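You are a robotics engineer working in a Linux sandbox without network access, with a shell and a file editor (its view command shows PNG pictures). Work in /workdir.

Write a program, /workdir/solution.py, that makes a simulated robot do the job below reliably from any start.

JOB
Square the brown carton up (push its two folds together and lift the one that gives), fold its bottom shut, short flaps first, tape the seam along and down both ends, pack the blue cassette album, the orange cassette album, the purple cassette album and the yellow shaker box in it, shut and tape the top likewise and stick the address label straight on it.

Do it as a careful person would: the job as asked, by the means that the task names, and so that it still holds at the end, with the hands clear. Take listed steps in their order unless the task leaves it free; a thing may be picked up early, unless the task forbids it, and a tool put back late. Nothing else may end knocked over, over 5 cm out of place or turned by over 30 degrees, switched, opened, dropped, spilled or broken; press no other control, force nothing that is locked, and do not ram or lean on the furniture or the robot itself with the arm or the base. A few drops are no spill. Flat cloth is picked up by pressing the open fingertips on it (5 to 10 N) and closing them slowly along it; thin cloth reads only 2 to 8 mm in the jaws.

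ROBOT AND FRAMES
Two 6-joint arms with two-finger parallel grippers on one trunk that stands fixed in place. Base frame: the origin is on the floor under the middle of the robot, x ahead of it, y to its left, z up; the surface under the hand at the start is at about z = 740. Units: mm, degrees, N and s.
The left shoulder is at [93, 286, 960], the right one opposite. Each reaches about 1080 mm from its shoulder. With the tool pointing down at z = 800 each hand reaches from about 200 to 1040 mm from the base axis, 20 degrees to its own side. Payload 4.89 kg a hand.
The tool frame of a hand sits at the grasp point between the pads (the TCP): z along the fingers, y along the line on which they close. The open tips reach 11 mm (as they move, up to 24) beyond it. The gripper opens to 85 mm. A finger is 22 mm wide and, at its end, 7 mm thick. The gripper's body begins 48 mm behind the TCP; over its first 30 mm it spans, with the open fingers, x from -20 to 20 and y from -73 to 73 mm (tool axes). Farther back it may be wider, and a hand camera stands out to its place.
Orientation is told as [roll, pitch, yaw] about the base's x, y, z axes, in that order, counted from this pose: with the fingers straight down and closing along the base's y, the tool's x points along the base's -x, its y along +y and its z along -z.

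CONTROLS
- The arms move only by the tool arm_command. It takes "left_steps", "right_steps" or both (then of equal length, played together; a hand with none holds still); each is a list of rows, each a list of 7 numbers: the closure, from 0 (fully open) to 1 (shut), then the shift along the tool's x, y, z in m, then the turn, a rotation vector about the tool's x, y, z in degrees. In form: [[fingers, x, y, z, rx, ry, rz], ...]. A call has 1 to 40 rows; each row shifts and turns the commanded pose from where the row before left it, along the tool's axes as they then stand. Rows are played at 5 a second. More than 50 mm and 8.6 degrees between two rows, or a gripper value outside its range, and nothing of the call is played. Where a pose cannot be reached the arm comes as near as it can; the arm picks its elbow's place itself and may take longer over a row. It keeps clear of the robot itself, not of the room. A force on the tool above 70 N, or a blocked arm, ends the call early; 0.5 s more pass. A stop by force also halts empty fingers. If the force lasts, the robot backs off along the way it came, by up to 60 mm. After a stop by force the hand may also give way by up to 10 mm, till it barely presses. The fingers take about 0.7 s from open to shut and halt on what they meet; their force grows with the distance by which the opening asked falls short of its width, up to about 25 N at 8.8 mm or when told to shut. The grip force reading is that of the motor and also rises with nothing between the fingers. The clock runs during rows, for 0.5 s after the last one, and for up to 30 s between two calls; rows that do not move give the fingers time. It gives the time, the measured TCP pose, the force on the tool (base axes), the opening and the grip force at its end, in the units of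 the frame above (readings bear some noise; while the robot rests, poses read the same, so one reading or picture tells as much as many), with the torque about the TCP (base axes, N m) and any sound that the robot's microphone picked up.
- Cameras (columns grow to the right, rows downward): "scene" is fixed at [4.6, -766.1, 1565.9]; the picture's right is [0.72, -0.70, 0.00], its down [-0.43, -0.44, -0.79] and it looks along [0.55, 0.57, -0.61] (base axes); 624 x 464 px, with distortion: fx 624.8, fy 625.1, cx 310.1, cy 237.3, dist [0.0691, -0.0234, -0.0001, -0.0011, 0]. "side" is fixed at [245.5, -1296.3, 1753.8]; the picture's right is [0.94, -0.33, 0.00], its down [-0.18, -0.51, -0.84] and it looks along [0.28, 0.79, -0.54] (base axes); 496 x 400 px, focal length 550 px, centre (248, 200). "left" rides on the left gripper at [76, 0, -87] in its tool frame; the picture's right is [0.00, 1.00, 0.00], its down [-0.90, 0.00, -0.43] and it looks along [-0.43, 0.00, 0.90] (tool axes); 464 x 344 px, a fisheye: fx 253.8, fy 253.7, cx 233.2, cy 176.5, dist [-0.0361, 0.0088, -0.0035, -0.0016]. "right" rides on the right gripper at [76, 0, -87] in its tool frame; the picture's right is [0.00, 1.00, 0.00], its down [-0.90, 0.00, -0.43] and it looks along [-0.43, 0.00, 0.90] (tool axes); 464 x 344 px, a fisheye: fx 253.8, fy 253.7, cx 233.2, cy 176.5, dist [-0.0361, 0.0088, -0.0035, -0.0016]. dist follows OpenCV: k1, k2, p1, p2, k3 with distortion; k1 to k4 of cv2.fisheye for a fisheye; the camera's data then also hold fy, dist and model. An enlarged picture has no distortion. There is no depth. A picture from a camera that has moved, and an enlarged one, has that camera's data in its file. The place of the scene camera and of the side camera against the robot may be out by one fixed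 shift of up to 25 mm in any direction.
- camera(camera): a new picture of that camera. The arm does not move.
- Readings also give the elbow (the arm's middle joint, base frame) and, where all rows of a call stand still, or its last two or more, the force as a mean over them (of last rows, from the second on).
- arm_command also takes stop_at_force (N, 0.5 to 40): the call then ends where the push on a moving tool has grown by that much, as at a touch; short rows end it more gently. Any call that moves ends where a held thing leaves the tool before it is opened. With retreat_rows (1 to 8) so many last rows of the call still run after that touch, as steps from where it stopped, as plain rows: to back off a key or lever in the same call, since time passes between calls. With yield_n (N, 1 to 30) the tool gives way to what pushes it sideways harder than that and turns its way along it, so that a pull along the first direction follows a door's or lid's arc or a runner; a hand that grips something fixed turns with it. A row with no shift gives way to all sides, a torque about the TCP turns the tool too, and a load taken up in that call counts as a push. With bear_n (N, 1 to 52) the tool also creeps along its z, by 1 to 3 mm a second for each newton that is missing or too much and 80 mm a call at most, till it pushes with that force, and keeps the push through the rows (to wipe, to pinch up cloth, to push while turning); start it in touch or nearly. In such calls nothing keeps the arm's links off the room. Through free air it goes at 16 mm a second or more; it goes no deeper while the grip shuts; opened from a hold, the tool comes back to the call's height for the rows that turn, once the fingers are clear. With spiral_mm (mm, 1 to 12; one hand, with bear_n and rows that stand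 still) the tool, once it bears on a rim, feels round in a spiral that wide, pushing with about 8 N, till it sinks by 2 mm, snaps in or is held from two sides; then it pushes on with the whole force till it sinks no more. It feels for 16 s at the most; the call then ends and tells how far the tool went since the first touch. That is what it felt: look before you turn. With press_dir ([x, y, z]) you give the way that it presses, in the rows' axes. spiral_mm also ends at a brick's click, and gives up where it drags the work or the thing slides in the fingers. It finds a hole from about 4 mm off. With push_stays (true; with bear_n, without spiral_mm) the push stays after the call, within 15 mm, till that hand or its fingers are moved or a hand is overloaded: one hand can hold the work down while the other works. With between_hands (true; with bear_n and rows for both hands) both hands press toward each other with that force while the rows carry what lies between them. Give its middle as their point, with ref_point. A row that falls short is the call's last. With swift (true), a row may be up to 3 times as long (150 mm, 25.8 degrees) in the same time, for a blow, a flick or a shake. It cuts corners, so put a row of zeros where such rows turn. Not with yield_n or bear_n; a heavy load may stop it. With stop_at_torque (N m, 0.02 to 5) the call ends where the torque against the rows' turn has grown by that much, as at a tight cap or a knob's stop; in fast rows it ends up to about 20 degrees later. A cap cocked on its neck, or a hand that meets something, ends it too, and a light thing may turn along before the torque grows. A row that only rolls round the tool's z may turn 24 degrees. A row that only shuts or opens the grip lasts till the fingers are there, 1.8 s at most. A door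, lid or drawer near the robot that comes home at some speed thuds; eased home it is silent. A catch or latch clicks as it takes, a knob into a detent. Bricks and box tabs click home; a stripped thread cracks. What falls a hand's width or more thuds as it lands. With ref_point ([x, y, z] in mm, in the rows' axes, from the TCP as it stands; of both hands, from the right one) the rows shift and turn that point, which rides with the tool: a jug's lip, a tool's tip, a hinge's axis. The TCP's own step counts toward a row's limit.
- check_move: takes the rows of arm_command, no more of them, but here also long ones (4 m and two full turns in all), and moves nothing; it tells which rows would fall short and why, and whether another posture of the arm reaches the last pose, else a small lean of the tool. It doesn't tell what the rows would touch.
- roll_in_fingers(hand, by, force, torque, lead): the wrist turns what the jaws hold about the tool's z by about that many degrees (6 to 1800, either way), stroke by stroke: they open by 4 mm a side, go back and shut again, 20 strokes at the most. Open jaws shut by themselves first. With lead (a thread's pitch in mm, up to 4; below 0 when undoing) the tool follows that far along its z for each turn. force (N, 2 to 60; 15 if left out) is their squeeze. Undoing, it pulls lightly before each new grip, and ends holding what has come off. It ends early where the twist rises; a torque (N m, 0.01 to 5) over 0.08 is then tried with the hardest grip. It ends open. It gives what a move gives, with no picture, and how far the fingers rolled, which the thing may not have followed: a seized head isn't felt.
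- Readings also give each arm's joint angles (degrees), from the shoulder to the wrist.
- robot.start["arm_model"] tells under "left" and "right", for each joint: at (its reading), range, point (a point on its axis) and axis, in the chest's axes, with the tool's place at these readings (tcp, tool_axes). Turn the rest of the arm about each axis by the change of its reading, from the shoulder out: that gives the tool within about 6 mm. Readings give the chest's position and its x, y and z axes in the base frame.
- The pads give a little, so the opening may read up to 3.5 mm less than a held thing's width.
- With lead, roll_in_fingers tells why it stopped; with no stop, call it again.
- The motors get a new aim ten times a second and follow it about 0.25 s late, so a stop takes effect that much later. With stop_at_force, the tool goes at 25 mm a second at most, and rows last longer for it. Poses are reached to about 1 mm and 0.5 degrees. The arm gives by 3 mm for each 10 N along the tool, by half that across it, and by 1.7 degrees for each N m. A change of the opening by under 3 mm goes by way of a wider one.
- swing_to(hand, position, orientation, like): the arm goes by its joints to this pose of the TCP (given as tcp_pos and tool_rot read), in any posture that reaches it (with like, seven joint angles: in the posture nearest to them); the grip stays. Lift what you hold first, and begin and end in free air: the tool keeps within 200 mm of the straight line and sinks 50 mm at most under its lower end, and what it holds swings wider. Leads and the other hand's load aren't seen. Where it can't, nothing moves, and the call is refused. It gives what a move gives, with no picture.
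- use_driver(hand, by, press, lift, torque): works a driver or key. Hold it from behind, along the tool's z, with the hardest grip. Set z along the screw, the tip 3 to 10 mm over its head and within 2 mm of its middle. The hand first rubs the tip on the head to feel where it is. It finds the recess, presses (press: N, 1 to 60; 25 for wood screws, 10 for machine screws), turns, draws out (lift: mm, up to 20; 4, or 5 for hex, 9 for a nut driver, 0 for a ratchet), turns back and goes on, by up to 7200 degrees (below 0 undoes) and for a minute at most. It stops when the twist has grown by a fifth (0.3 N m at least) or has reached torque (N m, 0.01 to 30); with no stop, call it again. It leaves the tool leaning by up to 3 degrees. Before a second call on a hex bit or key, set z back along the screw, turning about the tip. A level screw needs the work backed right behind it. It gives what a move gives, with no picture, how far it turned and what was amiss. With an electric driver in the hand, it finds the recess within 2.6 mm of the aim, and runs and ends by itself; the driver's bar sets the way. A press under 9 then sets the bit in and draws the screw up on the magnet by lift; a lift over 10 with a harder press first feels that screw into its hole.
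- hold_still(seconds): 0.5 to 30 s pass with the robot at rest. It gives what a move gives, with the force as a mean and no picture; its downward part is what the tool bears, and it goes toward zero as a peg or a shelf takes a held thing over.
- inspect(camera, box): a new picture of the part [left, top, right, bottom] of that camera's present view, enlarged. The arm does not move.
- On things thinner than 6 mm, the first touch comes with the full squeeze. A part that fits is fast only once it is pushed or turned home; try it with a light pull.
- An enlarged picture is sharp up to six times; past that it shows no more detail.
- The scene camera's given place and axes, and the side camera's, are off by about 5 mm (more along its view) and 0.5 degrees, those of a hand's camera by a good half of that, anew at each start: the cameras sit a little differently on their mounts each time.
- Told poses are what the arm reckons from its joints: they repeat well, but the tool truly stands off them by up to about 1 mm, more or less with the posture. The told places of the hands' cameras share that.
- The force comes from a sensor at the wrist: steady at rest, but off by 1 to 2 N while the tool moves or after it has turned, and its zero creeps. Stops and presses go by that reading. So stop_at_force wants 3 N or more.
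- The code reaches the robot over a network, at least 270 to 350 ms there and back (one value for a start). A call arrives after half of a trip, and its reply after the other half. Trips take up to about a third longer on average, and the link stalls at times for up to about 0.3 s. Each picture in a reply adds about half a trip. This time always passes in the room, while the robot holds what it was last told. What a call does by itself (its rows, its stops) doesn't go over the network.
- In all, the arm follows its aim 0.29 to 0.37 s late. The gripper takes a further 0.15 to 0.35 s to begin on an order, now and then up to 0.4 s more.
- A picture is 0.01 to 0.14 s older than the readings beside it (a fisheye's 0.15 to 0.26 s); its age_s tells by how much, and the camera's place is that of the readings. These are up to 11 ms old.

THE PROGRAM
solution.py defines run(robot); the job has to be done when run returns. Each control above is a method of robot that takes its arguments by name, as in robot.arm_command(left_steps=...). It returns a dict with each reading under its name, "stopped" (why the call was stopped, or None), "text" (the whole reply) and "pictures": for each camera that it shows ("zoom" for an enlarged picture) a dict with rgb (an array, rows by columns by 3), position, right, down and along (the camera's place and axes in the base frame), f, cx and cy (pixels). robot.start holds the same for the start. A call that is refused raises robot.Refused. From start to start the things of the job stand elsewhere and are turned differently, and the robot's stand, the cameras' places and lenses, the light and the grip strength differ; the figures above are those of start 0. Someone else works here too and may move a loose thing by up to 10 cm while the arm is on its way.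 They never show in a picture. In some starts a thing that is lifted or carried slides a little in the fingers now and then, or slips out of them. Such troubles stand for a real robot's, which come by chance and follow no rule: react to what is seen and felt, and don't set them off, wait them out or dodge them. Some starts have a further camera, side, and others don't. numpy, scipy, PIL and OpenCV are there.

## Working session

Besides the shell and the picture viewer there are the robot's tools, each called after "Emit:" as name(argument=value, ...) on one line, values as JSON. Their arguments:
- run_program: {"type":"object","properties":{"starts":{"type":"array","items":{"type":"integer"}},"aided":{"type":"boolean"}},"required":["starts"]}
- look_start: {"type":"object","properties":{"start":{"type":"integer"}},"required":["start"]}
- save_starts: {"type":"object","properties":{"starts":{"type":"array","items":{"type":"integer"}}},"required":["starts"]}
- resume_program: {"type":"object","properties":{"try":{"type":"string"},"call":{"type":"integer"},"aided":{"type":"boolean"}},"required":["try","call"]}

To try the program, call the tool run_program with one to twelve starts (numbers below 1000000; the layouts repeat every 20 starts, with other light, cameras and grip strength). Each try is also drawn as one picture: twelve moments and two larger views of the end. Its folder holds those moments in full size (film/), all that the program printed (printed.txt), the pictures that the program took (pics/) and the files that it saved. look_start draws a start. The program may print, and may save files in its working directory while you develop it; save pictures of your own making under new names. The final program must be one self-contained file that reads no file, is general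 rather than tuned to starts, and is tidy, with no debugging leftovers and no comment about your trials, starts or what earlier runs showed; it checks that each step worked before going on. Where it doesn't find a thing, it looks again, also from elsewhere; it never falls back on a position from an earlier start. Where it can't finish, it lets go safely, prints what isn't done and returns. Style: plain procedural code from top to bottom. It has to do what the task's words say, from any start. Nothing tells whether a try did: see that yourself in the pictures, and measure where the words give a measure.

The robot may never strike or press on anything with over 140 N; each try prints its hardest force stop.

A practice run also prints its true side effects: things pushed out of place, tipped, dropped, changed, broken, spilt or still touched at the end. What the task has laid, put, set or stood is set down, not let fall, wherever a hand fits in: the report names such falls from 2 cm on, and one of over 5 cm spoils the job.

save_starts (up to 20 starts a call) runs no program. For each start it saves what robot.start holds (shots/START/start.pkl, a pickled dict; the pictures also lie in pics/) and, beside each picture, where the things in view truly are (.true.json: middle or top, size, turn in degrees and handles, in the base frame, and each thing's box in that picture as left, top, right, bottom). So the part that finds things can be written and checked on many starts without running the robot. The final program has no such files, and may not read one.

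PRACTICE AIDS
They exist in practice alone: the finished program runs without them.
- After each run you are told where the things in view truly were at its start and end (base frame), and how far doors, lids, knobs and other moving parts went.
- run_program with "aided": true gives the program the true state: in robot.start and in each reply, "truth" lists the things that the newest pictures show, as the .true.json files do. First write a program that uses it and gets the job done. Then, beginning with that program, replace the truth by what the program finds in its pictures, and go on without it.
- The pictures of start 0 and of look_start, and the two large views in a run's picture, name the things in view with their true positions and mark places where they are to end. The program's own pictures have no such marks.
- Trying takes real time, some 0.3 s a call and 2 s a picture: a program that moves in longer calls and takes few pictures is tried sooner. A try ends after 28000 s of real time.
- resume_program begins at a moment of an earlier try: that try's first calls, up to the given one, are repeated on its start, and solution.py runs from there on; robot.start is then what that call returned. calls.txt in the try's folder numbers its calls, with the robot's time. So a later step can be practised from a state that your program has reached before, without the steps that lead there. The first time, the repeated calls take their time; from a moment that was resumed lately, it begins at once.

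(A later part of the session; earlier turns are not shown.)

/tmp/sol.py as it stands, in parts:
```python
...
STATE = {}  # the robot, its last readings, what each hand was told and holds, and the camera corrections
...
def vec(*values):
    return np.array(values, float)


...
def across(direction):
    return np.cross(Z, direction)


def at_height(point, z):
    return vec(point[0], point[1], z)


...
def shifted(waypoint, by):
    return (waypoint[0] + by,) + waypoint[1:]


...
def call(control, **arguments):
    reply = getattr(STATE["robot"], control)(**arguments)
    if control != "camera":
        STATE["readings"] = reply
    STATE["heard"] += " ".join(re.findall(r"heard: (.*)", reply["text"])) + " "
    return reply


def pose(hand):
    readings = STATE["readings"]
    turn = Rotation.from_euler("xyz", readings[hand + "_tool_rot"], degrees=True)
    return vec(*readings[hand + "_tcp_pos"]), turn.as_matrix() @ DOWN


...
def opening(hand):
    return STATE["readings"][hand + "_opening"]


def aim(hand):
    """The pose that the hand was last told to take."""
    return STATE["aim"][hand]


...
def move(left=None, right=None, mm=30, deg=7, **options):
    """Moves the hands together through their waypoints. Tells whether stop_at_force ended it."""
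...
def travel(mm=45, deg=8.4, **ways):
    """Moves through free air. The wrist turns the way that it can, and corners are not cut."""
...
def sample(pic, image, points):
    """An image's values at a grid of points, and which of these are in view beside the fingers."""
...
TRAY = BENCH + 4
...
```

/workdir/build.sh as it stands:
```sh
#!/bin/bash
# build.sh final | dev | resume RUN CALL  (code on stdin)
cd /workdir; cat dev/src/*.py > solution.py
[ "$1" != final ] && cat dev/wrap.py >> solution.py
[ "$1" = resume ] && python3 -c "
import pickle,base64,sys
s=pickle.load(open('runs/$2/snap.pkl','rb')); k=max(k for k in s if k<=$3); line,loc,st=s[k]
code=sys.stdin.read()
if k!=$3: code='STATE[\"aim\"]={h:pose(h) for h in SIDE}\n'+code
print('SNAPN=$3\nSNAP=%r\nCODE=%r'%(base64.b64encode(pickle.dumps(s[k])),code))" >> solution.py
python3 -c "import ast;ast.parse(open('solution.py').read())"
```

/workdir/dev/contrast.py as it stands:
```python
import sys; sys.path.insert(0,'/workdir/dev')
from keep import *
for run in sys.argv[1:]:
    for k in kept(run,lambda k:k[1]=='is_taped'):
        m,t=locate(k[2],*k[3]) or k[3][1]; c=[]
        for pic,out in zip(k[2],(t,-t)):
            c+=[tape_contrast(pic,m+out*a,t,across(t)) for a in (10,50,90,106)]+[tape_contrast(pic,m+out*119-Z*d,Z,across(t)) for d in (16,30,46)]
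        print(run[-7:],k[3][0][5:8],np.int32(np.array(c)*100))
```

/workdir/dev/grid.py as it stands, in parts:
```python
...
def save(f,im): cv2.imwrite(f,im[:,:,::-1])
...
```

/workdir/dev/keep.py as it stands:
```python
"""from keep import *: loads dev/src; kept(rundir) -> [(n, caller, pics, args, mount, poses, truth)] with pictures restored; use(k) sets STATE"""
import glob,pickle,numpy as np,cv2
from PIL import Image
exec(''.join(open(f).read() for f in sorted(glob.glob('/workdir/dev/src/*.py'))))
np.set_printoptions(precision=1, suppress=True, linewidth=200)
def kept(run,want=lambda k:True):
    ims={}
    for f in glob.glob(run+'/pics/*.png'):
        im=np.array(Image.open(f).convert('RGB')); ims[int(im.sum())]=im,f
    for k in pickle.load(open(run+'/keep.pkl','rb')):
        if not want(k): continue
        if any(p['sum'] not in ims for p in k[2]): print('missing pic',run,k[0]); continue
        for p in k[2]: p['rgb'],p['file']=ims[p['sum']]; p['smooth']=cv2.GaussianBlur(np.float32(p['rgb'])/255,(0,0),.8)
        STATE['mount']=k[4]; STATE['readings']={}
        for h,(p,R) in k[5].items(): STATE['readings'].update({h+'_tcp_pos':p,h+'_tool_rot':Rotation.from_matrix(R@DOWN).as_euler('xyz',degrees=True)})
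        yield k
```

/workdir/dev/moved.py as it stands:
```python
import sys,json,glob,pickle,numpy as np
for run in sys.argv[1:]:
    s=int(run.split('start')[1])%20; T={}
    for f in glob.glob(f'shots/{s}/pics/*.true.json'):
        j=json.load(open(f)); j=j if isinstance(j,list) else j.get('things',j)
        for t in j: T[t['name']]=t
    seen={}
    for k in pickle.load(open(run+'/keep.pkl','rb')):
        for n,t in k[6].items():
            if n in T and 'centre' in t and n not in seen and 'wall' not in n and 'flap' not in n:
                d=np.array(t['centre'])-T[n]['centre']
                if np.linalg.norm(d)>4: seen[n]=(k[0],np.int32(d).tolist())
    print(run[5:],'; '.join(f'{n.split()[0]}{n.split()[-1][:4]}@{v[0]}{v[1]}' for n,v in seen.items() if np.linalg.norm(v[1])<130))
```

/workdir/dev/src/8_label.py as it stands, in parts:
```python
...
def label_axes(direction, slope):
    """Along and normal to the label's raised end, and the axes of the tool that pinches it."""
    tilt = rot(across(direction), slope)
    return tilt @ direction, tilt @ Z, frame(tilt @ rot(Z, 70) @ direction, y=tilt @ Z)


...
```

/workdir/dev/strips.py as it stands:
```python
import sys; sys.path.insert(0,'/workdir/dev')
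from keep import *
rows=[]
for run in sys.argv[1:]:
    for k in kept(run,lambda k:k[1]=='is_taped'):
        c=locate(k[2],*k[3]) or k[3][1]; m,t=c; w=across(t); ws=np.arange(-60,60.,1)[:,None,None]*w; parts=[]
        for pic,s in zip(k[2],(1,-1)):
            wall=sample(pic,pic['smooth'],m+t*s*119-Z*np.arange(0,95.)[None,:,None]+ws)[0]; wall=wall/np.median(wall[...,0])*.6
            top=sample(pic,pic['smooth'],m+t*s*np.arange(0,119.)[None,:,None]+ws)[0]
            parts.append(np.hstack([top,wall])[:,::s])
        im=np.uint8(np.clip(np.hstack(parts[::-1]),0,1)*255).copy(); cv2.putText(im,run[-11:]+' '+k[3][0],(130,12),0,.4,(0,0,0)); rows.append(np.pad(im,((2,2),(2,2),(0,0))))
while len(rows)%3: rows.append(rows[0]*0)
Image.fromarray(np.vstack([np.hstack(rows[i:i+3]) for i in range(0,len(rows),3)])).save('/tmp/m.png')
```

```bash
cd /workdir; for s in 1 5 6 10 12 14 15 16 17 18; do echo $s $(grep IS_PACKED runs/046_start$s/log.txt | awk '{print $2}') / $(grep IS_STILL runs/046_start$s/log.txt | awk '{print substr($2,1,1)}') / $(grep IS_TAPED runs/046_start$s/log.txt | awk '{print substr($2,1,1)}'); done; python3 dev/moved.py runs/046*; grep -B14 -A2 'IS_PACKED' runs/046_start12/log.txt | head -24 | cut -c1-220
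```

```text
1 824 5980 264 3044 / T T T T T T T / T T
5 272 5280 32 3140 / T T T T T T T / T T
6 4 6532 0 / T T T T T / F T
10 8 5572 4 3148 / T T T T T T T / T T
12 0 / T T F / T
14 16 5224 68 3080 / T T T T T T T / T T
15 0 / T T F F T T / T
16 96 5472 172 3148 / T T T T T T T / T T
17 1108 4688 524 2960 / T T T T T T T / T T
18 4 5640 0 / T T T T / T
046_start1 browncart@37[26, 3, 0]; addresslabe@317[-39, 2, 102]
046_start10 browncart@36[11, 16, 0]; addresslabe@327[-26, 0, 86]
046_start12 
046_start14 browncart@37[0, 14, 0]; addresslabe@318[-40, 0, 102]
046_start15 browncart@35[-10, -35, 0]
046_start16 browncart@35[7, -33, 0]; addresslabe@304[-39, 0, 103]
046_start17 browncart@47[20, -33, 0]; addresslabe@318[-40, 0, 102]
046_start18 browncart@35[4, -34, 0]
046_start5 browncart@35[-6, -35, 0]; addresslabe@301[-42, 0, 102]
046_start6 browncart@36[17, 32, 0]
046_start8 browncart@37[-18, 31, 0]
   IS_STILL_THERE True
161 416s pick_item:1111<pack:1155 l[601 296 812] F[0.1 0.5 0. ] o58.3
162 418s take:243<pick_item:1112 l[601 296 812] F[0.1 0.4 0.3] o37.2
163 421s pick_item:1114<pack:1155 l[ 600  296 1027] F[-0.6  0.4 -2.1] o37.2
164 426s place_item:1133<pack:1156 l[634 -39 902] F[ 0.8 -0.5 -1.4] o37.2
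165 430s place_item:1134<pack:1156 l[652 -47 828] F[-0.1  0.3 -1.7] o37.2
166 432s place_item:1135<pack:1156 l[655 -48 818] F[ 0.3 -0.2 -0.2] o37.2 stopped in row 7 (left hand): the force on the tool changed by as much as was asked; the commanded pose now lies on the row's line, as far along a
167 434s let_go:253<place_item:1137 l[655 -48 818] F[ 0.1  0.3 -0.4] o44.9
168 437s place_item:1138<pack:1156 l[610 -26 998] F[ 0.2 -0.2 -1.3] o44.9
169 440s bring_to:819<pack:1161 r[ 520 -399 1090] F[-1.1 -0.7  0.7] o85.2
170 444s find:510<find_carton:533 l[ 626   48 1084] F[-0.5  0.  -0.1] o84.8
172 pic left find:510<find_carton:533
   LOC open top ok [605.9   2.2] 152.8 s0.87 q0.88 err [0.4 1.2] 0.8 bt-0 bw92 ft1 lt-1 lw88 rt-0 rw88
173 pic left is_packed:1143<pack:1162
   IS_PACKED 0
174 451s find:510<pick_item:1107 l[654 307 965] F[ 1.5 -1.5  1.4] o84.8
176 pic left find:510<pick_item:1107
```

```bash
cd /workdir; cat > /tmp/t.py <<'E'
import sys; sys.path.insert(0,'/workdir/dev')
from keep import *
rows=[]
for s in (1,5,6,10,12,14,15,18):
    ks=list(kept(f'runs/046_start{s}',lambda k:k[1]=='packed')); k=ks[-1]; pic=k[2][0]; name,c=k[3]
    g=at_height(c[0],TRAY+72)+np.arange(-130,130)[None,:,None]*c[1]+np.arange(-90,90)[:,None,None]*across(c[1])
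    im=sample(pic,pic['smooth'],g)[0]; rows.append(np.uint8(im**.7*255))
    print(s,[ (np.int32(cv2.cvtColor(np.median(im[60:140,130+a-12:130+a+12].reshape(-1,3),axis=0)[None,None],cv2.COLOR_RGB2HSV)[0,0]*[1,100,100])).tolist() for a in (-87,87,27,-34)])
Image.fromarray(np.vstack([np.hstack(rows[:4]),np.hstack(rows[4:])])).save('/tmp/m.png')
E
python3 /tmp/t.py; sed -n '/^31[0-9] /,$p' runs/046_start10/log.txt | grep -i -E 'label' | head -30 | cut -c1-170; tail -8 runs/046_start8/log.txt | cut -c1-330
```

```text
1 [[221, 23, 74], [24, 70, 83], [314, 3, 90], [45, 64, 87]]
5 [[216, 14, 97], [24, 73, 90], [299, 0, 99], [46, 64, 99]]
6 [[227, 12, 88], [24, 73, 85], [354, 1, 99], [32, 46, 58]]
10 [[216, 16, 94], [26, 73, 87], [270, 0, 99], [47, 65, 93]]
12 [[217, 10, 80], [34, 51, 53], [36, 50, 62], [35, 49, 60]]
14 [[217, 9, 99], [25, 73, 78], [282, 8, 94], [45, 66, 92]]
15 [[238, 9, 87], [30, 49, 60], [32, 49, 68], [31, 49, 64]]
18 [[223, 9, 96], [25, 76, 75], [322, 5, 95], [33, 42, 58]]
== after call 314 line 1266 ['label:1232']
315 795s label:1232 l[ 520  400 1091] F[ 0.1  1.1 -0.5] o85.1
316 800s find:510<pick_label:1184 r[ 626 -167  936] F[-2.4  3.4  0. ] o85.1
318 pic right find:510<pick_label:1184
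   LOC label ok [ 574.2 -168.1] 0.6 s0.36 q1.00 err [-1.8  0.9] 0.6 
319 807s pick_label:1193<label:1233 r[ 508 -205  868] F[-2.2  1.7 -1.5] o36.4
320 pic right is_still_there:526<pick_label:1194
321 812s pick_label:1195<label:1233 r[ 534 -206  827] F[-0.5 -0.2  0.1] o36.4
322 817s pick_label:1197<label:1233 r[ 534 -206  846] F[-0.6  0.1  0.5] o0.7
323 820s pick_label:1198<label:1233 r[ 508 -207  876] F[-0.5  0.   1. ] o0.4
324 823s pick_label:1199<label:1233 r[ 508 -206  966] F[-0.7 -0.2  0.3] o0.4
328 834s label:1235 l[ 520  400 1091] F[ 0.1  0.6 -0.5] o85.1
329 837s stick_label:1217<label:1236 r[ 606 -122  991] F[-0.6 -0.4  0. ] o0.0 stopped in row 11 (right hand): the held thing left the tool; the commanded pose is now the 
330 840s stick_label:1217<label:1236 r[582  33 954] F[-1.1 -1.1 -0.6] o0.0
331 845s stick_label:1219<label:1236 r[558  45 877] F[-1.  -0.8  0.6] o0.0
332 851s stick_label:1220<label:1236 l[658  45 887] F[-0.5  0.5 -2.8] o0.0
333 852s hold_down:768<stick_label:1221 l[657  45 879] F[-0.1  0.7 -2.6] o0.0
334 854s hold_down:770<stick_label:1221 l[657  45 866] F[ 0.8  0.5 -4.3] o0.0
339 860s stick_label:1222<label:1236 r[564  43 882] F[-1.2 -1.2  0.2] o15.7
340 863s stick_label:1223<label:1236 r[543  55 902] F[-0.8 -1.3 -0.6] o15.7
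341 866s stick_label:1224<label:1236 r[516 -24 972] F[-0.6 -0.8 -0.3] o15.7
342 868s stick_label:1226<label:1236 l[658  45 880] F[ 0.3  0.7 -3.3] o0.0
343 870s hold_down:768<stick_label:1227 l[624  62 880] F[ 0.3  0.  -3.4] o0.0
344 871s hold_down:770<stick_label:1227 l[624  62 867] F[ 0.3  0.7 -2.7] o0.0
350 878s stick_label:1226<label:1236 l[624  63 880] F[ 0.2  1.  -4.5] o0.0
351 880s hold_down:768<stick_label:1227 l[590  80 880] F[ 0.1  0.8 -3.3] o0.0
352 882s hold_down:770<stick_label:1227 l[590  80 866] F[ 0.   0.3 -3.3] o0.0
356 892s stick_label:1228<label:1236 l[590  80 968] F[-0.4  0.9 -3.8] o0.0 r[ 518 -400 1092] F[-1.   1.9  1.5] o85.1
   LOC stuck label NONE [678.2 -93.7] -127.3 s0.29 q0.32 err [-35.8  29.3] 35.7 
   LOC stuck label NONE [693.3 -64.2] -164.0 s0.25 q0.41 err [-20.7  58.8] -1.0 
   GRASP [44.7  0.   3.3] tau 33.9 true u 46.8 w 1.2 tau 34.4
134 346s put_gun_back:910<tape:1026 r[ 438 -327  778] F[-0.6 -0.7 -1.2] o22.1
135 348s let_go:253<put_gun_back:911 r[ 438 -327  777] F[ 0.3  0.3 -0.4] o54.7
136 349s put_gun_back:912<tape:1026 r[ 438 -328  803] F[-0.4  0.7 -0.3] o54.7 right hand out of reach, approached as far as the arm can: row 2 (row 2: the arm would meet the robot's body; short by 29.0 mm and 0.0 degrees)
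== after call 136 line 74 ['run:1384']
137 351s let_go:253<clear_hands:1278 l[ 520  400 1090] F[ 1.5 -2.5 -2.1] o85.3
138 352s let_go:253<clear_hands:1278 r[ 438 -328  803] F[-0.6  0.5  0. ] o74.8
139 353s clear_hands:1279<run:1292 l[ 520  400 1090] F[ 1.7 -2.3 -2.2] o85.3 r[ 438 -328  803] F[-0.3  0.5 -0.2] o74.8 right hand out of reach, approached as far as the arm can: row 1 (row 1: the arm would meet the robot's body; short by 43.0 mm and 0.0 degrees)
```

View /tmp/m.png

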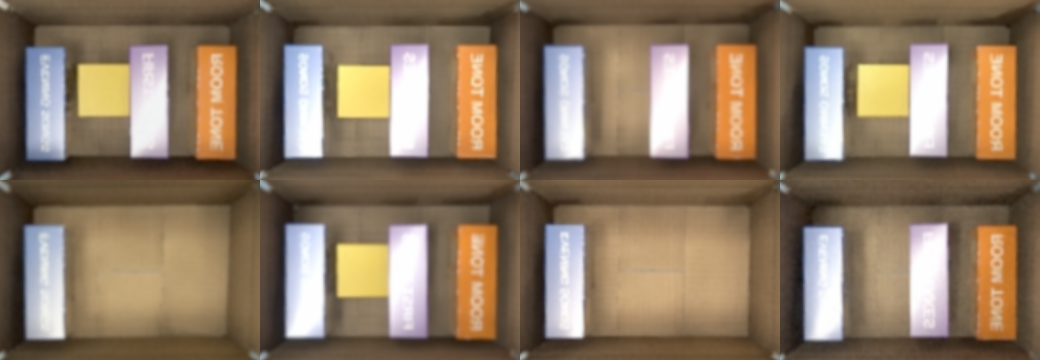

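```bash
cd /workdir; python3 dev/contrast.py runs/046* | awk '{$1=$1};1'; grep -E 'stroke|carry:|GRASP|IS_TAPED' runs/046_start6/log.txt | head -44 | sed 's/<tape_seam//; s/heard: //' | cut -c1-110; ls runs/046_start10/pics | tail -8
```

```text
_start1 bot [63 46 14 8 35 33 30 67 62 50 41 10 12 11]
_start1 top [63 49 19 11 21 21 17 67 63 50 41 12 13 13]
start10 bot [63 50 28 24 12 10 9 72 67 52 40 12 17 18]
start10 top [64 52 33 27 15 16 13 73 67 52 39 6 14 15]
start12 bot [63 47 18 13 18 21 20 72 66 50 37 15 16 16]
start14 bot [56 38 18 20 10 8 8 72 69 59 49 11 14 12]
start14 top [57 40 20 19 9 7 9 73 69 58 50 13 14 14]
start15 bot [63 46 19 15 10 14 16 74 69 54 43 12 15 13]
start16 bot [57 47 25 18 10 10 12 69 64 50 38 15 17 16]
start16 top [63 53 32 26 18 18 16 70 64 49 37 14 15 16]
start17 bot [62 49 30 26 18 21 20 68 61 42 29 17 17 15]
start17 top [62 51 31 25 15 20 17 68 62 43 30 15 16 14]
start18 bot [58 45 27 27 17 13 15 71 68 58 50 11 14 12]
_start5 bot [61 47 26 23 13 10 10 70 67 55 45 12 14 14]
_start5 top [61 49 28 22 17 18 15 68 64 52 42 12 15 16]
_start6 bot [63 50 25 19 8 7 2 74 70 54 42 1 1 8]
_start6 bot [63 48 24 19 10 7 10 74 70 58 47 10 13 11]
   GRASP [53.1  0.  15. ] tau 42.1 true u 51.4 w 30.8 tau 33.5
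97 270s carry:963:967 r[ 772 -100 1054] F[ 0.2 -1.3 -7.7] o22.1
98 272s stroke:936:968 r[ 759  -94 1054] F[ 0.3 -1.9 -8.5] o22.1
99 274s stroke:940:968 r[ 739  -83 1057] F[ 4.3 -3.9 -8. ] o22.8 rip
100 275s stroke:940:968 r[ 734  -80 1058] F[ 4.7 -4.2 -7.9] o23.3
101 276s stroke:940:968 r[ 730  -78 1058] F[ 5.1 -4.  -7.9] o24.0
102 278s stroke:940:968 r[ 727  -76 1058] F[ 4.9 -3.7 -7.4] o24.5
103 279s stroke:940:968 r[ 723  -74 1058] F[ 5.2 -4.  -7.6] o24.7
104 281s stroke:940:968 r[ 719  -72 1091] F[ 5.4 -4.2 -9.5] o25.7
105 284s carry:963:969 r[ 719  -70 1120] F[ 0.  -1.6 -8.4] o22.1
   GRASP [49.5  0.  15. ] tau 41.3 true u 47.1 w 30.7 tau 33.0
107 287s stroke:936:971 r[ 696  -59 1124] F[ 0.4 -1.4 -8. ] o22.1
108 288s stroke:940:971 r[ 694  -58 1121] F[-1.  -1.5  5.2] o22.1 snap, rip
109 290s stroke:940:971 r[ 679  -50 1121] F[ 1.5 -1.7  0.9] o22.1
110 292s stroke:940:971 r[ 646  -32 1121] F[ 1.2 -1.6  0. ] o22.1 rip
116 305s carry:963:973 r[ 646  -32 1124] F[ 0.1 -1.7 -8.8] o22.1
   GRASP [50.  0. 15.] tau 41.4 true u 47.7 w 30.9 tau 33.2
118 309s stroke:936:975 r[ 582    3 1103] F[ 0.  -1.1 -9.1] o22.1
119 311s stroke:940:975 r[ 576    6 1095] F[-0.7 -0.6 -0.9] o22.1 rip
120 314s stroke:940:975 r[ 540   26 1094] F[ 0.8 -1.8 -2.2] o22.3 rip
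121 317s stroke:940:975 r[ 478   59 1094] F[ 0.3 -2.1 -1.3] o22.3 rip, rip
122 320s stroke:940:975 r[ 434   83 1094] F[ 0.4 -1.6 -2.2] o22.3 rip, rip
123 323s carry:963:976 r[ 383  111 1065] F[-0.4 -0.9 -8.9] o22.1
   GRASP [49.  0. 15.] tau 42.0 true u 46.3 w 31.2 tau 34.5
125 326s stroke:936:978 r[ 382  113 1046] F[-0.4 -1.1 -9. ] o22.1
126 327s stroke:940:978 r[ 397  105 1054] F[-3.9  1.1 -9.4] o23.5
127 329s stroke:940:978 r[ 401  103 1054] F[-4.1  1.2 -8.6] o24.0
128 330s stroke:940:978 r[ 405  101 1054] F[-4.   0.8 -8.9] o24.7
129 331s stroke:940:978 r[ 408   99 1055] F[-3.8  0.8 -9. ] o25.2
130 333s stroke:940:978 r[ 412   98 1054] F[-3.7  0.7 -8.7] o25.7
131 334s stroke:940:978 r[ 411   98 1047] F[-13.7   7.3   9.7] o25.2 snap, rip, snap
132 336s stroke:940:978 r[ 410   98 1021] F[-0.3 -0.8 -8.6] o25.2 rip, snap
133 338s stroke:940:978 r[ 413   96 1021] F[-4.6  1.6 -6.9] o25.2
134 339s stroke:940:978 r[ 414   95 1021] F[-5.6  1.8 -6.7] o25.7
135 340s carry:963:983 r[ 425   89 1028] F[-2.8  0.4 -7.8] o25.7
136 342s carry:963:983 r[ 432   86 1034] F[-5.9  1.9 -6.5] o25.7
137 343s carry:963:983 r[ 439   82 1039] F[-7.5  2.9 -4.4] o25.7
138 345s carry:963:983 r[ 447   78 1045] F[-7.7  3.  -2.5] o25.9
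139 346s carry:963:983 r[ 454   73 1050] F[-8.5  4.2 -1.2] o25.9
140 348s carry:963:983 r[ 463   69 1055] F[-9.3  4.2  2.7] o25.9
141 351s carry:963:986 r[ 427   88 1151] F[-0.2 -1.2 -9.5] o25.2
   GRASP [45.5  0.  15. ] tau 47.5 true u 39.9 w 35.5 tau 39.4
   IS_TAPED False
   GRASP [45.7  0.   0.8] tau 44.0 true u 47.3 w -0.1 tau 44.0
418_left.json
418_left.png
422_left.json
422_left.png
425_left.json
425_left.png
428_left.json
428_left.png
```

```bash
cd /workdir; sed -n '/^8[89] /,/^97 /p' runs/046_start6/log.txt | cut -c1-140;  sed -n '/^141 /,/^150 /p' runs/046_start6/log.txt | cut -c1-140; grep 'LOC tape gun' runs/046_start6/log.txt; for s in 1 5 6 8 10 12 14 15 16 17 18; do echo $s $(grep -E 'carry:963<tape_seam:98[36]' runs/046_start$s/log.txt | awk '{printf "%s%s ", ($3 ~ /986/ ? "|" : "."), ($0 ~ /snap/ ? "S" : "")}'); done; python3 dev/strips.py runs/046_start{1,6,10,14,16} runs/045_start39
```

```text
88 pic right find:510<grasp_gun:890
   LOC tape gun ok [ 562.6 -479.1] 2.1 s0.63 q1.00  
89 246s grasp_gun:892<tape:1018 r[ 612 -477  825] F[-0.9  0.9  3. ] o55.2
90 pic right is_still_there:526<grasp_gun:893
   IS_STILL_THERE True
91 250s grasp_gun:893<tape:1018 r[ 613 -477  774] F[-0.2 -0.3 -0.3] o55.2
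92 253s take:243<grasp_gun:894 r[ 613 -477  774] F[-0.7 -1.3 -0.2] o22.1
93 255s lift_gun:902<tape:1021 r[ 613 -478  835] F[ 0.1 -0.6 -5. ] o22.1
94 258s lift_gun:903<tape:1021 r[ 611 -478 1054] F[ 0.  -0.8 -5.3] o22.1
95 267s tape_seam:965<tape:1023 r[ 776  -89 1166] F[-0.1 -2.  -8.7] o22.1
96 pic right see_grasp:850<tape_seam:966
   GRASP [53.1  0.  15. ] tau 42.1 true u 51.4 w 30.8 tau 33.5
97 270s carry:963<tape_seam:967 r[ 772 -100 1054] F[ 0.2 -1.3 -7.7] o22.1
141 351s carry:963<tape_seam:986 r[ 427   88 1151] F[-0.2 -1.2 -9.5] o25.2
142 358s tape:1025 l[ 522  401 1090] F[ 2.9  0.7 -0.9] o85.2
143 368s put_gun_back:908<tape:1026 r[ 610 -477  991] F[ 0.  -0.5 -3.8] o22.1
144 370s put_gun_back:908<tape:1026 r[ 611 -478  838] F[ 0.5  0.  -1.9] o22.1
145 pic right see_grasp:850<put_gun_back:909
   GRASP [45.5  0.  15. ] tau 47.5 true u 39.9 w 35.5 tau 39.4
146 373s put_gun_back:910<tape:1026 r[ 609 -478  788] F[-1.4 -1.5 25.2] o22.1
147 376s let_go:253<put_gun_back:911 r[ 609 -478  788] F[ 0.1 -0.2 -0.2] o55.7
148 378s put_gun_back:912<tape:1026 r[ 608 -477  988] F[-0.2 -0.2 -0.5] o55.7
149 384s is_taped:1005<tape:1030 l[ 536  157 1002] F[ 2.2  0.  -1.8] o85.2 r[ 704 -155 1001] F[ 0.8 -0.5  0.8] o85.2
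151 pic left is_taped:1005<tape:1030
152 pic right is_taped:1005<tape:1030
   LOC shut bottom ok [626.7  -0.3] 152.2 s0.52 q0.89 err [0.2 0.2] 0.2 bb90 bt2 bw91 fb90 ft0 lb90 lt0 lw89 rb90 rt0 rw89
   IS_TAPED False
153 392s tape:1031 r[ 520 -400 1090] F[ 0.4 -0.4 -2.4] o85.2
154 396s find:510<find_carton:533 l[ 646   48 1083] F[ 3.8  1.3 -1.9] o85.2
156 pic left find:510<find_carton:533
   LOC shut bottom ok [625.9   0.5] 152.3 s0.91 q0.83 err [-0.6  1. ] 0.3 bb90 bt2 bw91 fb90 lb90 lt0 lw89 rb90 rw89
157 404s hold_seam:779<tape:1035 l[559  36 991] F[ 3.7  0.8 -1.3] o85.2
158 406s hold_seam:780<tape:1035 l[558  36 983] F[ 3.9  0.6 -0.8] o85.2
159 408s hold_seam:782<tape:1035 l[558  36 930] F[ 4.2  0.4 11.1] o85.7
160 413s find:510<grasp_gun:890 r[ 564 -533  988] F[ 0.1 -0.1 -0.3] o85.2
162 pic right find:510<grasp_gun:890
   LOC tape gun ok [ 567.1 -479.8] 2.2 s0.65 q1.00  
163 422s grasp_gun:892<tape:1018 r[ 617 -476  825] F[ 0.  -0.6  0. ] o55.2
164 pic right is_still_there:526<grasp_gun:893
   IS_STILL_THERE True
165 426s grasp_gun:893<tape:1018 r[ 618 -478  775] F[ 0.2  0.  -0.3] o55.2
166 428s take:243<grasp_gun:894 r[ 618 -479  775] F[0.3 0.5 0.1] o22.1
167 430s lift_gun:902<tape:1021 r[ 618 -479  835] F[-0.5  0.1 -4.8] o22.1
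168 434s lift_gun:903<tape:1021 r[ 616 -479 1055] F[ 0.1  0.2 -5. ] o22.1
169 442s tape_seam:965<tape:1023 r[ 782  -84 1166] F[-0.1 -1.6 -8.6] o22.1
170 pic right see_grasp:850<tape_seam:966
   GRASP [45.7  0.   0.8] tau 44.0 true u 47.3 w -0.1 tau 44.0
171 445s carry:963<tape_seam:967 r[ 786  -85 1061] F[-0.2 -0.9 -8. ] o22.1
172 447s stroke:936<tape_seam:968 r[ 774  -79 1061] F[ 0.7 -1.2 -8. ] o22.1
173 449s stroke:940<tape_seam:968 r[ 754  -69 1065] F[ 7.6 -4.2 -8. ] o22.1 heard: rip
174 451s stroke:940<tape_seam:968 r[ 754  -69 1099] F[ 5.6 -4.1 -9.7] o22.1 heard: rip
175 455s carry:963<tape_seam:969 r[ 731  -56 1127] F[ 0.4 -0.8 -8.5] o22.1
176 pic right see_grasp:850<tape_seam:970
   GRASP [45.2  0.   0.5] tau 44.7 true u 46.2 w -0.3 tau 43.6
177 458s stroke:936<tape_seam:971 r[ 710  -44 1128] F[ 0.2 -0.6 -8.9] o22.1
178 459s stroke:940<tape_seam:971 r[ 708  -43 1119] F[-0.4 -0.9 -7.6] o22.1 heard: rip
179 460s stroke:940<tape_seam:971 r[ 708  -43 1119] F[-0.6 -0.8 -3.2] o22.1
180 462s stroke:940<tape_seam:971 r[ 691  -34 1119] F[ 0.7 -1.6 -1.3] o22.1 heard: rip
181 464s stroke:940<tape_seam:971 r[ 657  -17 1119] F[ 0.6 -1.2 -1.5] o22.1 heard: rip
182 470s steady:954<tape_seam:972 l[654  56 956] F[ 0.9 -0.6 -0.5] o85.2
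183 472s hold_down:768<steady:955 l[655  56 944] F[ 1.  -1.  -0.5] o85.2
184 473s hold_down:770<steady:955 l[655  56 931] F[-0.7 -1.  10.3] o85.7
185 475s press:262<hold_down:771 l[655  56 931] F[-1.9 -0.7 14.6] o85.7
186 476s press:262<hold_down:771 l[655  56 931] F[-2.4 -0.6 17.4] o85.7
187 478s carry:963<tape_seam:973 r[ 658  -17 1124] F[-0.4 -0.8 -9. ] o22.1
188 pic right see_grasp:850<tape_seam:974
   GRASP [45.4  0.   0.6] tau 44.4 true u 47.0 w -0.1 tau 44.2
189 482s stroke:936<tape_seam:975 r[ 593   17 1107] F[-0.4 -0.8 -8.9] o22.1
190 484s stroke:940<tape_seam:975 r[ 586   20 1096] F[-1.2 -0.1 -3.8] o22.1
191 485s stroke:940<tape_seam:975 r[ 587   20 1096] F[-1.5  0.2 -1.1] o22.1
192 487s stroke:940<tape_seam:975 r[ 550   39 1096] F[ 0.1 -1.4 -2.4] o22.1 heard: rip
193 491s stroke:940<tape_seam:975 r[ 487   72 1095] F[ 0.4 -0.7 -1.4] o22.1 heard: rip, rip
194 493s stroke:940<tape_seam:975 r[ 443   95 1095] F[ 0.8 -0.8 -1.2] o22.1 heard: rip
195 497s carry:963<tape_seam:976 r[ 392  123 1068] F[-0.5 -0.4 -9.2] o22.1
196 pic right see_grasp:850<tape_seam:977
   GRASP [45.2  0.   0.2] tau 44.4 true u 47.2 w -0.1 tau 44.1
197 500s stroke:936<tape_seam:978 r[ 391  123 1048] F[-0.8 -0.3 -8.9] o22.1
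198 501s stroke:940<tape_seam:978 r[ 405  116 1057] F[-6.   3.2 -9.8] o22.1 heard: rip
199 503s stroke:940<tape_seam:978 r[ 405  116 1040] F[-6.4  2.9 -8.4] o22.3 heard: rip
200 505s stroke:940<tape_seam:978 r[ 406  115 1023] F[-6.5  2.9 -8.2] o22.8 heard: rip
201 506s carry:963<tape_seam:983 r[ 417  109 1030] F[-2.5  0.5 -9.3] o22.8
202 508s carry:963<tape_seam:983 r[ 425  106 1035] F[ -3.9   0.2 -10.2] o22.8 heard: snap
203 511s carry:963<tape_seam:986 r[ 439   99 1154] F[-0.2 -0.8 -9.5] o22.1
204 517s tape:1025 l[ 521  400 1089] F[ 3.   0.8 -1.3] o85.2
205 526s put_gun_back:908<tape:1026 r[ 611 -477  988] F[-0.3  0.1 -4.3] o22.1
206 529s put_gun_back:908<tape:1026 r[ 612 -477  834] F[-0.1  0.  -4.4] o22.1
207 pic right see_grasp:850<put_gun_back:909
   GRASP [37.   0.   1.1] tau 43.3 true u 38.8 w -0.5 tau 42.8
208 532s put_gun_back:910<tape:1026 r[ 600 -478  776] F[ 0.7 -1.6  2.9] o22.1
209 535s let_go:253<put_gun_back:911 r[ 600 -478  776] F[-0.4  0.2 -0.3] o54.7
210 538s put_gun_back:912<tape:1026 r[ 600 -478  974] F[-0.3  0.2 -0.9] o54.7
211 543s is_taped:1005<tape:1030 l[ 539  156 1002] F[ 2.2  0.2 -1.7] o85.2 r[ 713 -155 1001] F[0.5 0.4 0.7] o85.2
213 pic left is_taped:1005<tape:1030
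214 pic right is_taped:1005<tape:1030
   LOC shut bottom ok [627.6  -0.4] 152.5 s0.53 q0.84 err [-0.4 -0.4] -0.5 bb90 bt2 bw91 fb90 ft0 lb90 lt0 lw89 rb90 rt0 rw89
   IS_TAPED True
215 552s tape:1031 r[ 519 -400 1089] F[ 0.5 -0.1 -2.4] o85.2
216 556s find:510<find_carton:533 l[ 651   48 1084] F[ 4.   1.3 -1.8] o85.2
218 pic left find:510<find_carton:533
   LOC shut bottom ok [627.4   0.1] 152.5 s0.91 q0.84 err [-0.6  0.1] -0.5 bb90 bt2 bw91 fb90 lb90 lt0 lw89 rb90 rw89
== after call 218 line 1259 ['turn_over:1067']
219 566s turn_over:1067 l[683 107 855] F[ 0.8 -0.3 -0.1] o85.2 r[ 572 -107  856] F[ 0.6 -0.5 -3.6] o85.2
220 568s turn_over:1068 l[677  96 856] F[ 1.3 -0.3 -0.3] o85.2 r[578 -96 856] F[ 0.4 -1.1 -4.1] o85.2
221 570s turn_over:1071 l[672  86 857] F[ 4.9  8.5 -0.9] o85.7 r[583 -84 856] F[ -4.  -10.3  -3.1] o85.7
222 572s turn_over:1076 l[672  86 886] F[ 4.8  7.6 -1.3] o85.7 r[583 -84 886] F[-3.4 -8.5 -4.6] o85.2
223 580s turn_over:1077 l[676  85 859] F[ 5.5  8.7 -1.6] o85.7 r[585 -84 857] F[-3.2 -7.8 -0.6] o85.7
224 583s turn_over:1078 l[688 107 828] F[ 1.9  0.6 -1.3] o85.2 r[ 573 -107  828] F[ 1.   0.4 -0.3] o85.2
225 586s turn_over:1079 l[ 704  138 1027] F[ 2.   0.5 -2.1] o85.2 r[ 556 -138 1027] F[ 1.2  0.2 -0.7] o85.2
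== after call 225 line 1260 ['pack:1151']
226 592s bring_to:819<pack:1151 r[ 520 -399 1090] F[ 0.7  0.4 -2.6] o85.2
227 596s find:510<find_carton:533 l[ 656   48 1085] F[ 3.9  1.4 -2.1] o85.2
229 pic left find:510<find_carton:533
   LOC open top ok [628.8   1. ] 152.2 s0.87 q0.88 err [-1.2  0. ] 0.2 bb90 bt1 bw91 ft0 lt0 lw89 rt0 rw89
230 603s find:510<pick_item:1107 l[729 311 963] F[ 2.2  0.9 -0.6] o85.2
232 pic left find:510<pick_item:1107
   LOC blue album ok [678.2 311.7] -74.4 s0.25 q1.00 err [0.2 0.7] -0.4 
233 611s pick_item:1110<pack:1155 l[682 302 857] F[ 4.3  1.4 -1.9] o58.1
234 pic left is_still_there:526<pick_item:1111
   IS_STILL_THERE True
235 614s pick_item:1111<pack:1155 l[681 301 813] F[ 0.3 -0.1  0. ] o58.1
236 616s take:243<pick_item:1112 l[681 301 813] F[0.6 0.1 0.2] o37.7
237 619s pick_item:1114<pack:1155 l[ 681  301 1028] F[ 0.2  0.  -1.9] o37.7
238 624s place_item:1133<pack:1156 l[658 -39 902] F[-0.9 -0.1 -1.3] o37.7
239 628s place_item:1134<pack:1156 l[677 -47 828] F[-0.1 -0.4 -1.3] o37.7
240 631s place_item:1135<pack:1156 l[679 -48 819] F[ 0.5 -0.4  0.3] o37.7 stopped in row 6 (left hand): the force on the tool changed by as 
241 632s let_go:253<place_item:1137 l[679 -48 819] F[ 0.2 -0.1 -0.1] o45.1
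242 636s place_item:1138<pack:1156 l[636 -26 998] F[ 0.1 -0.3 -0.7] o44.9
243 639s bring_to:819<pack:1161 r[ 520 -400 1090] F[ 0.4  0.2 -2.3] o85.2
244 642s find:510<find_carton:533 l[ 653   49 1085] F[ 0.9  0.1 -0.6] o84.7
246 pic left find:510<find_carton:533
   LOC open top ok [630.6   0.7] 152.2 s0.89 q0.93 err [-0.4  0.2] 0.2 bb90 bt-0 bw91 ft0 lt-1 lw89 rt0 rw89
247 pic left is_packed:1143<pack:1162
   IS_PACKED 4
248 650s find:510<pick_item:1107 l[662 289 964] F[-1.   0.1  0.4] o84.7
250 pic left find:510<pick_item:1107
   LOC orange album ok [607.5 289. ] -72.6 s0.49 q1.00 err [-0.5  0. ] -0.6 
251 658s pick_item:1110<pack:1155 l[611 279 857] F[ 1.7  0.5 -0.8] o58.1
252 pic left is_still_there:526<pick_item:1111
   IS_STILL_THERE True
253 662s pick_item:1111<pack:1155 l[610 279 812] F[-0.3 -0.3  0.2] o58.1
254 664s take:243<pick_item:1112 l[610 279 812] F[ 0.1  0.  -0.2] o37.7
255 667s pick_item:1114<pack:1155 l[ 610  279 1027] F[-0.4  0.3 -2. ] o37.7
256 672s place_item:1133<pack:1156 l[581   3 902] F[-1.3 -0.4 -0.7] o37.7
257 676s place_item:1134<pack:1156 l[563  13 828] F[-0.4 -0.1 -1.2] o37.7
258 678s place_item:1135<pack:1156 l[562  14 818] F[ 0.1 -0.3  0.3] o37.7 stopped in row 6 (left hand): the force on the tool changed by as 
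259 681s let_go:253<place_item:1137 l[562  14 818] F[ 0.  -0.1 -0.3] o45.1
260 684s place_item:1138<pack:1156 l[602  -9 998] F[ 0.2  0.9 -0.7] o45.1
261 687s bring_to:819<pack:1161 r[ 520 -400 1090] F[ 0.6 -0.1 -2.4] o85.2
262 691s find:510<find_carton:533 l[ 655   47 1085] F[ 1.3  0.5 -0.8] o85.2
264 pic left find:510<find_carton:533
   LOC open top ok [629.2   2.2] 152.4 s0.89 q0.93 err [-0.8  0.7] 0.4 bb90 bt-0 bw91 ft0 lt-1 lw89 rt-1 rw89
265 pic left is_packed:1143<pack:1162
   IS_PACKED 6532
266 698s find:510<pick_item:1107 l[590 267 964] F[-0.7  0.1  0.4] o84.7
268 pic left find:510<pick_item:1107
   LOC purple album ok [537.1 266.6] -70.6 s0.37 q1.00 err [0.1 0.6] -0.6 
269 706s pick_item:1110<pack:1155 l[541 256 857] F[ 1.1  0.4 -1.2] o58.1
270 pic left is_still_there:526<pick_item:1111
   IS_STILL_THERE True
271 710s pick_item:1111<pack:1155 l[541 256 812] F[-0.4 -0.2 -0.2] o58.1
272 712s take:243<pick_item:1112 l[541 257 812] F[0.1 0.  0.3] o37.7
273 714s pick_item:1114<pack:1155 l[ 541  256 1028] F[-0.2 -0.3 -2.1] o37.7
274 719s place_item:1133<pack:1156 l[597  -4 902] F[-1.6 -0.7 -0.9] o37.7
275 723s place_item:1134<pack:1156 l[596  -3 826] F[ 0.3  0.4 -1.6] o37.7
276 726s place_item:1135<pack:1156 l[596  -4 816] F[ 0.2 -0.1  0.6] o37.7 stopped in row 6 (left hand): the force on the tool changed by as 
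277 727s let_go:253<place_item:1137 l[596  -4 816] F[ 0.3 -0.8  0. ] o45.1
278 730s place_item:1138<pack:1156 l[ 596   -3 1003] F[-0.3 -0.3 -0.3] o45.1
279 734s bring_to:819<pack:1161 r[ 520 -400 1090] F[ 0.6 -0.1 -2.5] o85.2
280 737s find:510<find_carton:533 l[ 655   50 1084] F[ 0.8 -0.3 -0.2] o85.2
282 pic left find:510<find_carton:533
   LOC open top ok [629.3   2.4] 152.4 s0.91 q0.96 err [-0.7  0.9] 0.4 bb90 bt-1 bw91 ft0 lt-1 lw89 rt-1 rw89
283 pic left is_packed:1143<pack:1162
   IS_PACKED 0
284 745s find:510<pick_item:1107 l[592 266 963] F[-0.5 -0.9  0.7] o84.7
286 pic left find:510<pick_item:1107
   LOC purple album NONE [615.7 335.4] -103.7 s0.00 q0.03 err [ 11.7 332.4] 14.3 
287 751s find:510<pick_item:1107 l[546 267 974] F[-0.1 -0.3  0.4] o84.7
289 pic left find:510<pick_item:1107
   LOC purple album NONE [617.5  91.5] -104.4 s0.05 q0.17 err [13.5 88.5] 13.6 
290 757s find:510<pick_item:1107 l[ 590  267 1133] F[-0.5 -0.3  0.9] o85.2
292 pic left find:510<pick_item:1107
   LOC purple album ok [606.1  -1.2] -117.2 s0.53 q0.99 err [ 2.1 -4.2] 0.8 
293 764s find:510<pick_item:1107 l[660  -2 964] F[-0.9 -0.1  0.9] o84.7
295 pic left find:510<pick_item:1107
   LOC purple album NONE [607.6   2.2] -117.4 s0.12 q1.00 err [ 3.6 -0.8] 0.6 
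296 770s find:510<pick_item:1107 l[ 599  -92 1072] F[1.  0.1 0.6] o85.2
298 pic left find:510<pick_item:1107
   LOC purple album ok [608.4   3.1] -117.5 s0.44 q0.79 err [4.4 0.1] 0.5 
299 777s find:510<pick_item:1107 l[662   3 964] F[-0.9 -0.5  0.4] o84.7
301 pic left find:510<pick_item:1107
   LOC purple album NONE [607.7   1.9] -117.5 s0.11 q1.00 err [ 3.7 -1.1] 0.5 
302 783s find:510<pick_item:1107 l[ 612  101 1071] F[-0.5 -1.1  0.2] o85.2
304 pic left find:510<pick_item:1107
   LOC purple album ok [607.6   1.6] -117.5 s0.55 q1.00 err [ 3.6 -1.4] 0.5 
305 790s find:510<pick_item:1107 l[661   2 964] F[-0.9 -0.5  0.7] o84.7
307 pic left find:510<pick_item:1107
   LOC purple album NONE [607.9   2.2] -117.5 s0.11 q1.00 err [ 3.9 -0.8] 0.5 
308 796s find:510<pick_item:1107 l[ 577    2 1245] F[-0.4  0.   0.2] o85.2
310 pic left find:510<pick_item:1107
   LOC purple album ok [607.5   2.2] -117.6 s0.45 q1.00 err [ 3.5 -0.8] 0.4 
== after call 310 line 74 ['run:1384']
311 800s let_go:253<clear_hands:1278 l[ 577    2 1245] F[-0.4 -0.2  0.3] o85.2
312 801s let_go:253<clear_hands:1278 r[ 520 -400 1090] F[ 0.5 -0.1 -2.1] o85.2
313 807s clear_hands:1279<run:1292 l[ 520  400 1091] F[ 0.  -0.5  0.1] o85.2 r[ 520 -400 1090] F[ 0.6 -0.3 -2.6] o85.2
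   LOC tape gun ok [ 563.9 -481. ] 2.9 s0.49 q0.89 err [ 0.9 -2. ] 0.9 
   LOC tape gun ok [ 562.6 -479.1] 2.1 s0.63 q1.00  
   LOC tape gun ok [ 567.1 -479.8] 2.2 s0.65 q1.00  
1 . . .S | . .S |
5 . .S | .S |
6 . . . . . . | . .S |
8 . .S |
10 . . .S | . .S |
12 . .S |
14 . . .S | . .S |
15 . .S |
16 . .S | . .S |
17 . . .S | . .S |
18 . . .S |
```

View /tmp/m.png

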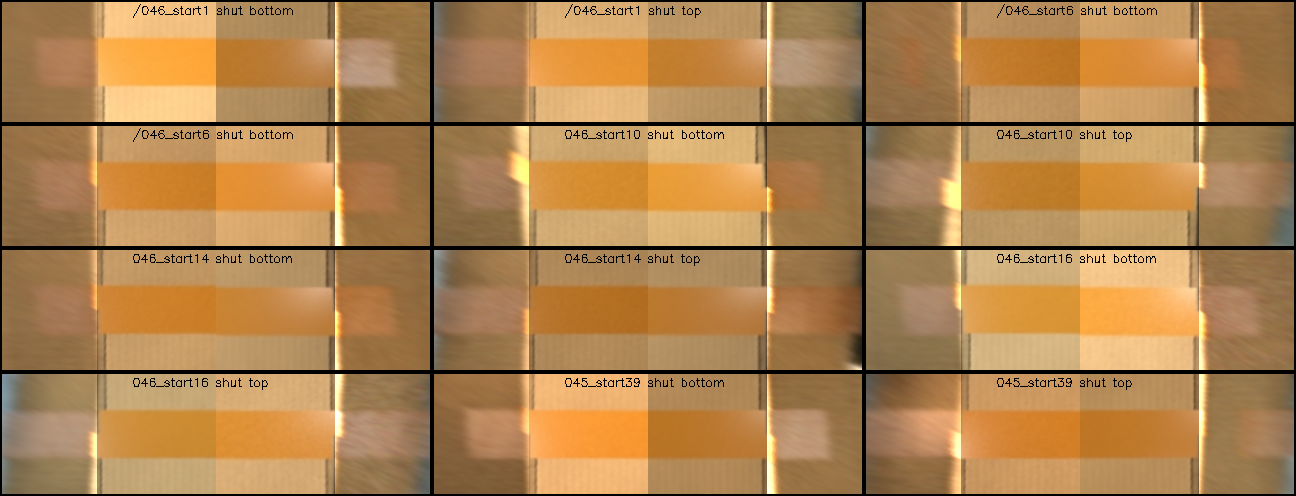

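View /workdir/runs/046_start10/film.png

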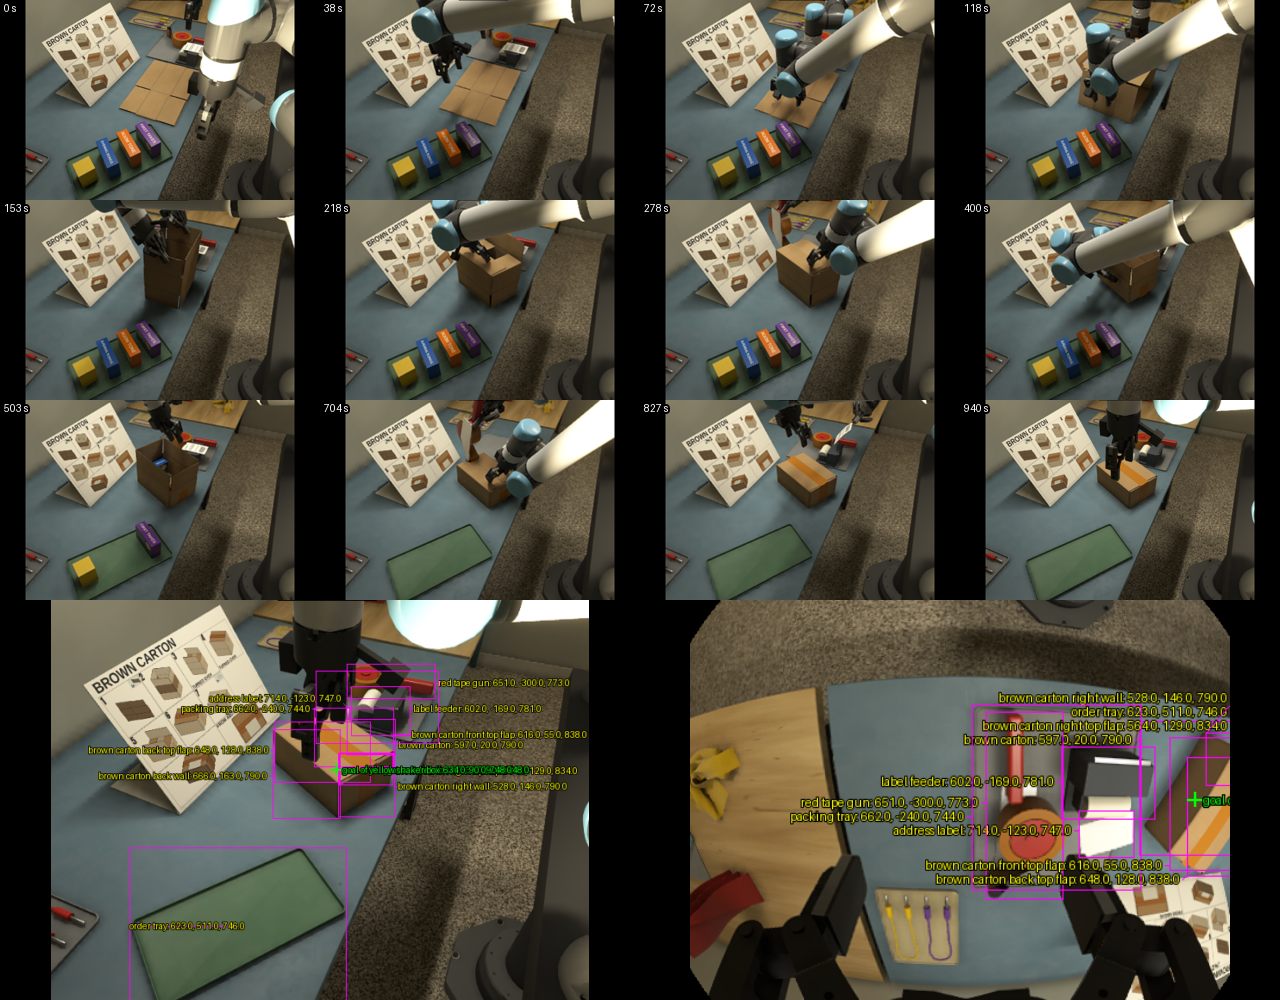

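```bash
cd /workdir
./build.sh resume 046_start10 322 <<'E'
def see(tag):
    r = call("camera", camera="right"); t=[t for t in r['truth'] if t['name']=='address label']
    print(tag, pose("right")[0], t and t[0]['centre'], opening("right"), STATE["readings"]["right_grasp_force"])
see('pinched')
for i in range(4):
    move(right=shifted(aim("right"), -along * 10), mm=4); see('pull')
move(right=shifted(aim("right"), Z * 90), mm=10); see('up')
call("hold_still", seconds=10); see('wait')
travel(right=(vec(560,-206,990),None),mm=25); see('a')
travel(right=(vec(654,-45,990),label_axes(-carton[1],45)[2]),mm=25); see('b')
E
```

```text
Traceback (most recent call last):
  File "<string>", line 3, in <module>
    s=pickle.load(open('runs/046_start10/snap.pkl','rb')); k=max(k for k in s if k<=322); line,loc,st=s[k]
AttributeError: Can't get attribute 'slept' on <module '__main__' (<class '_frozen_importlib.BuiltinImporter'>)>
```

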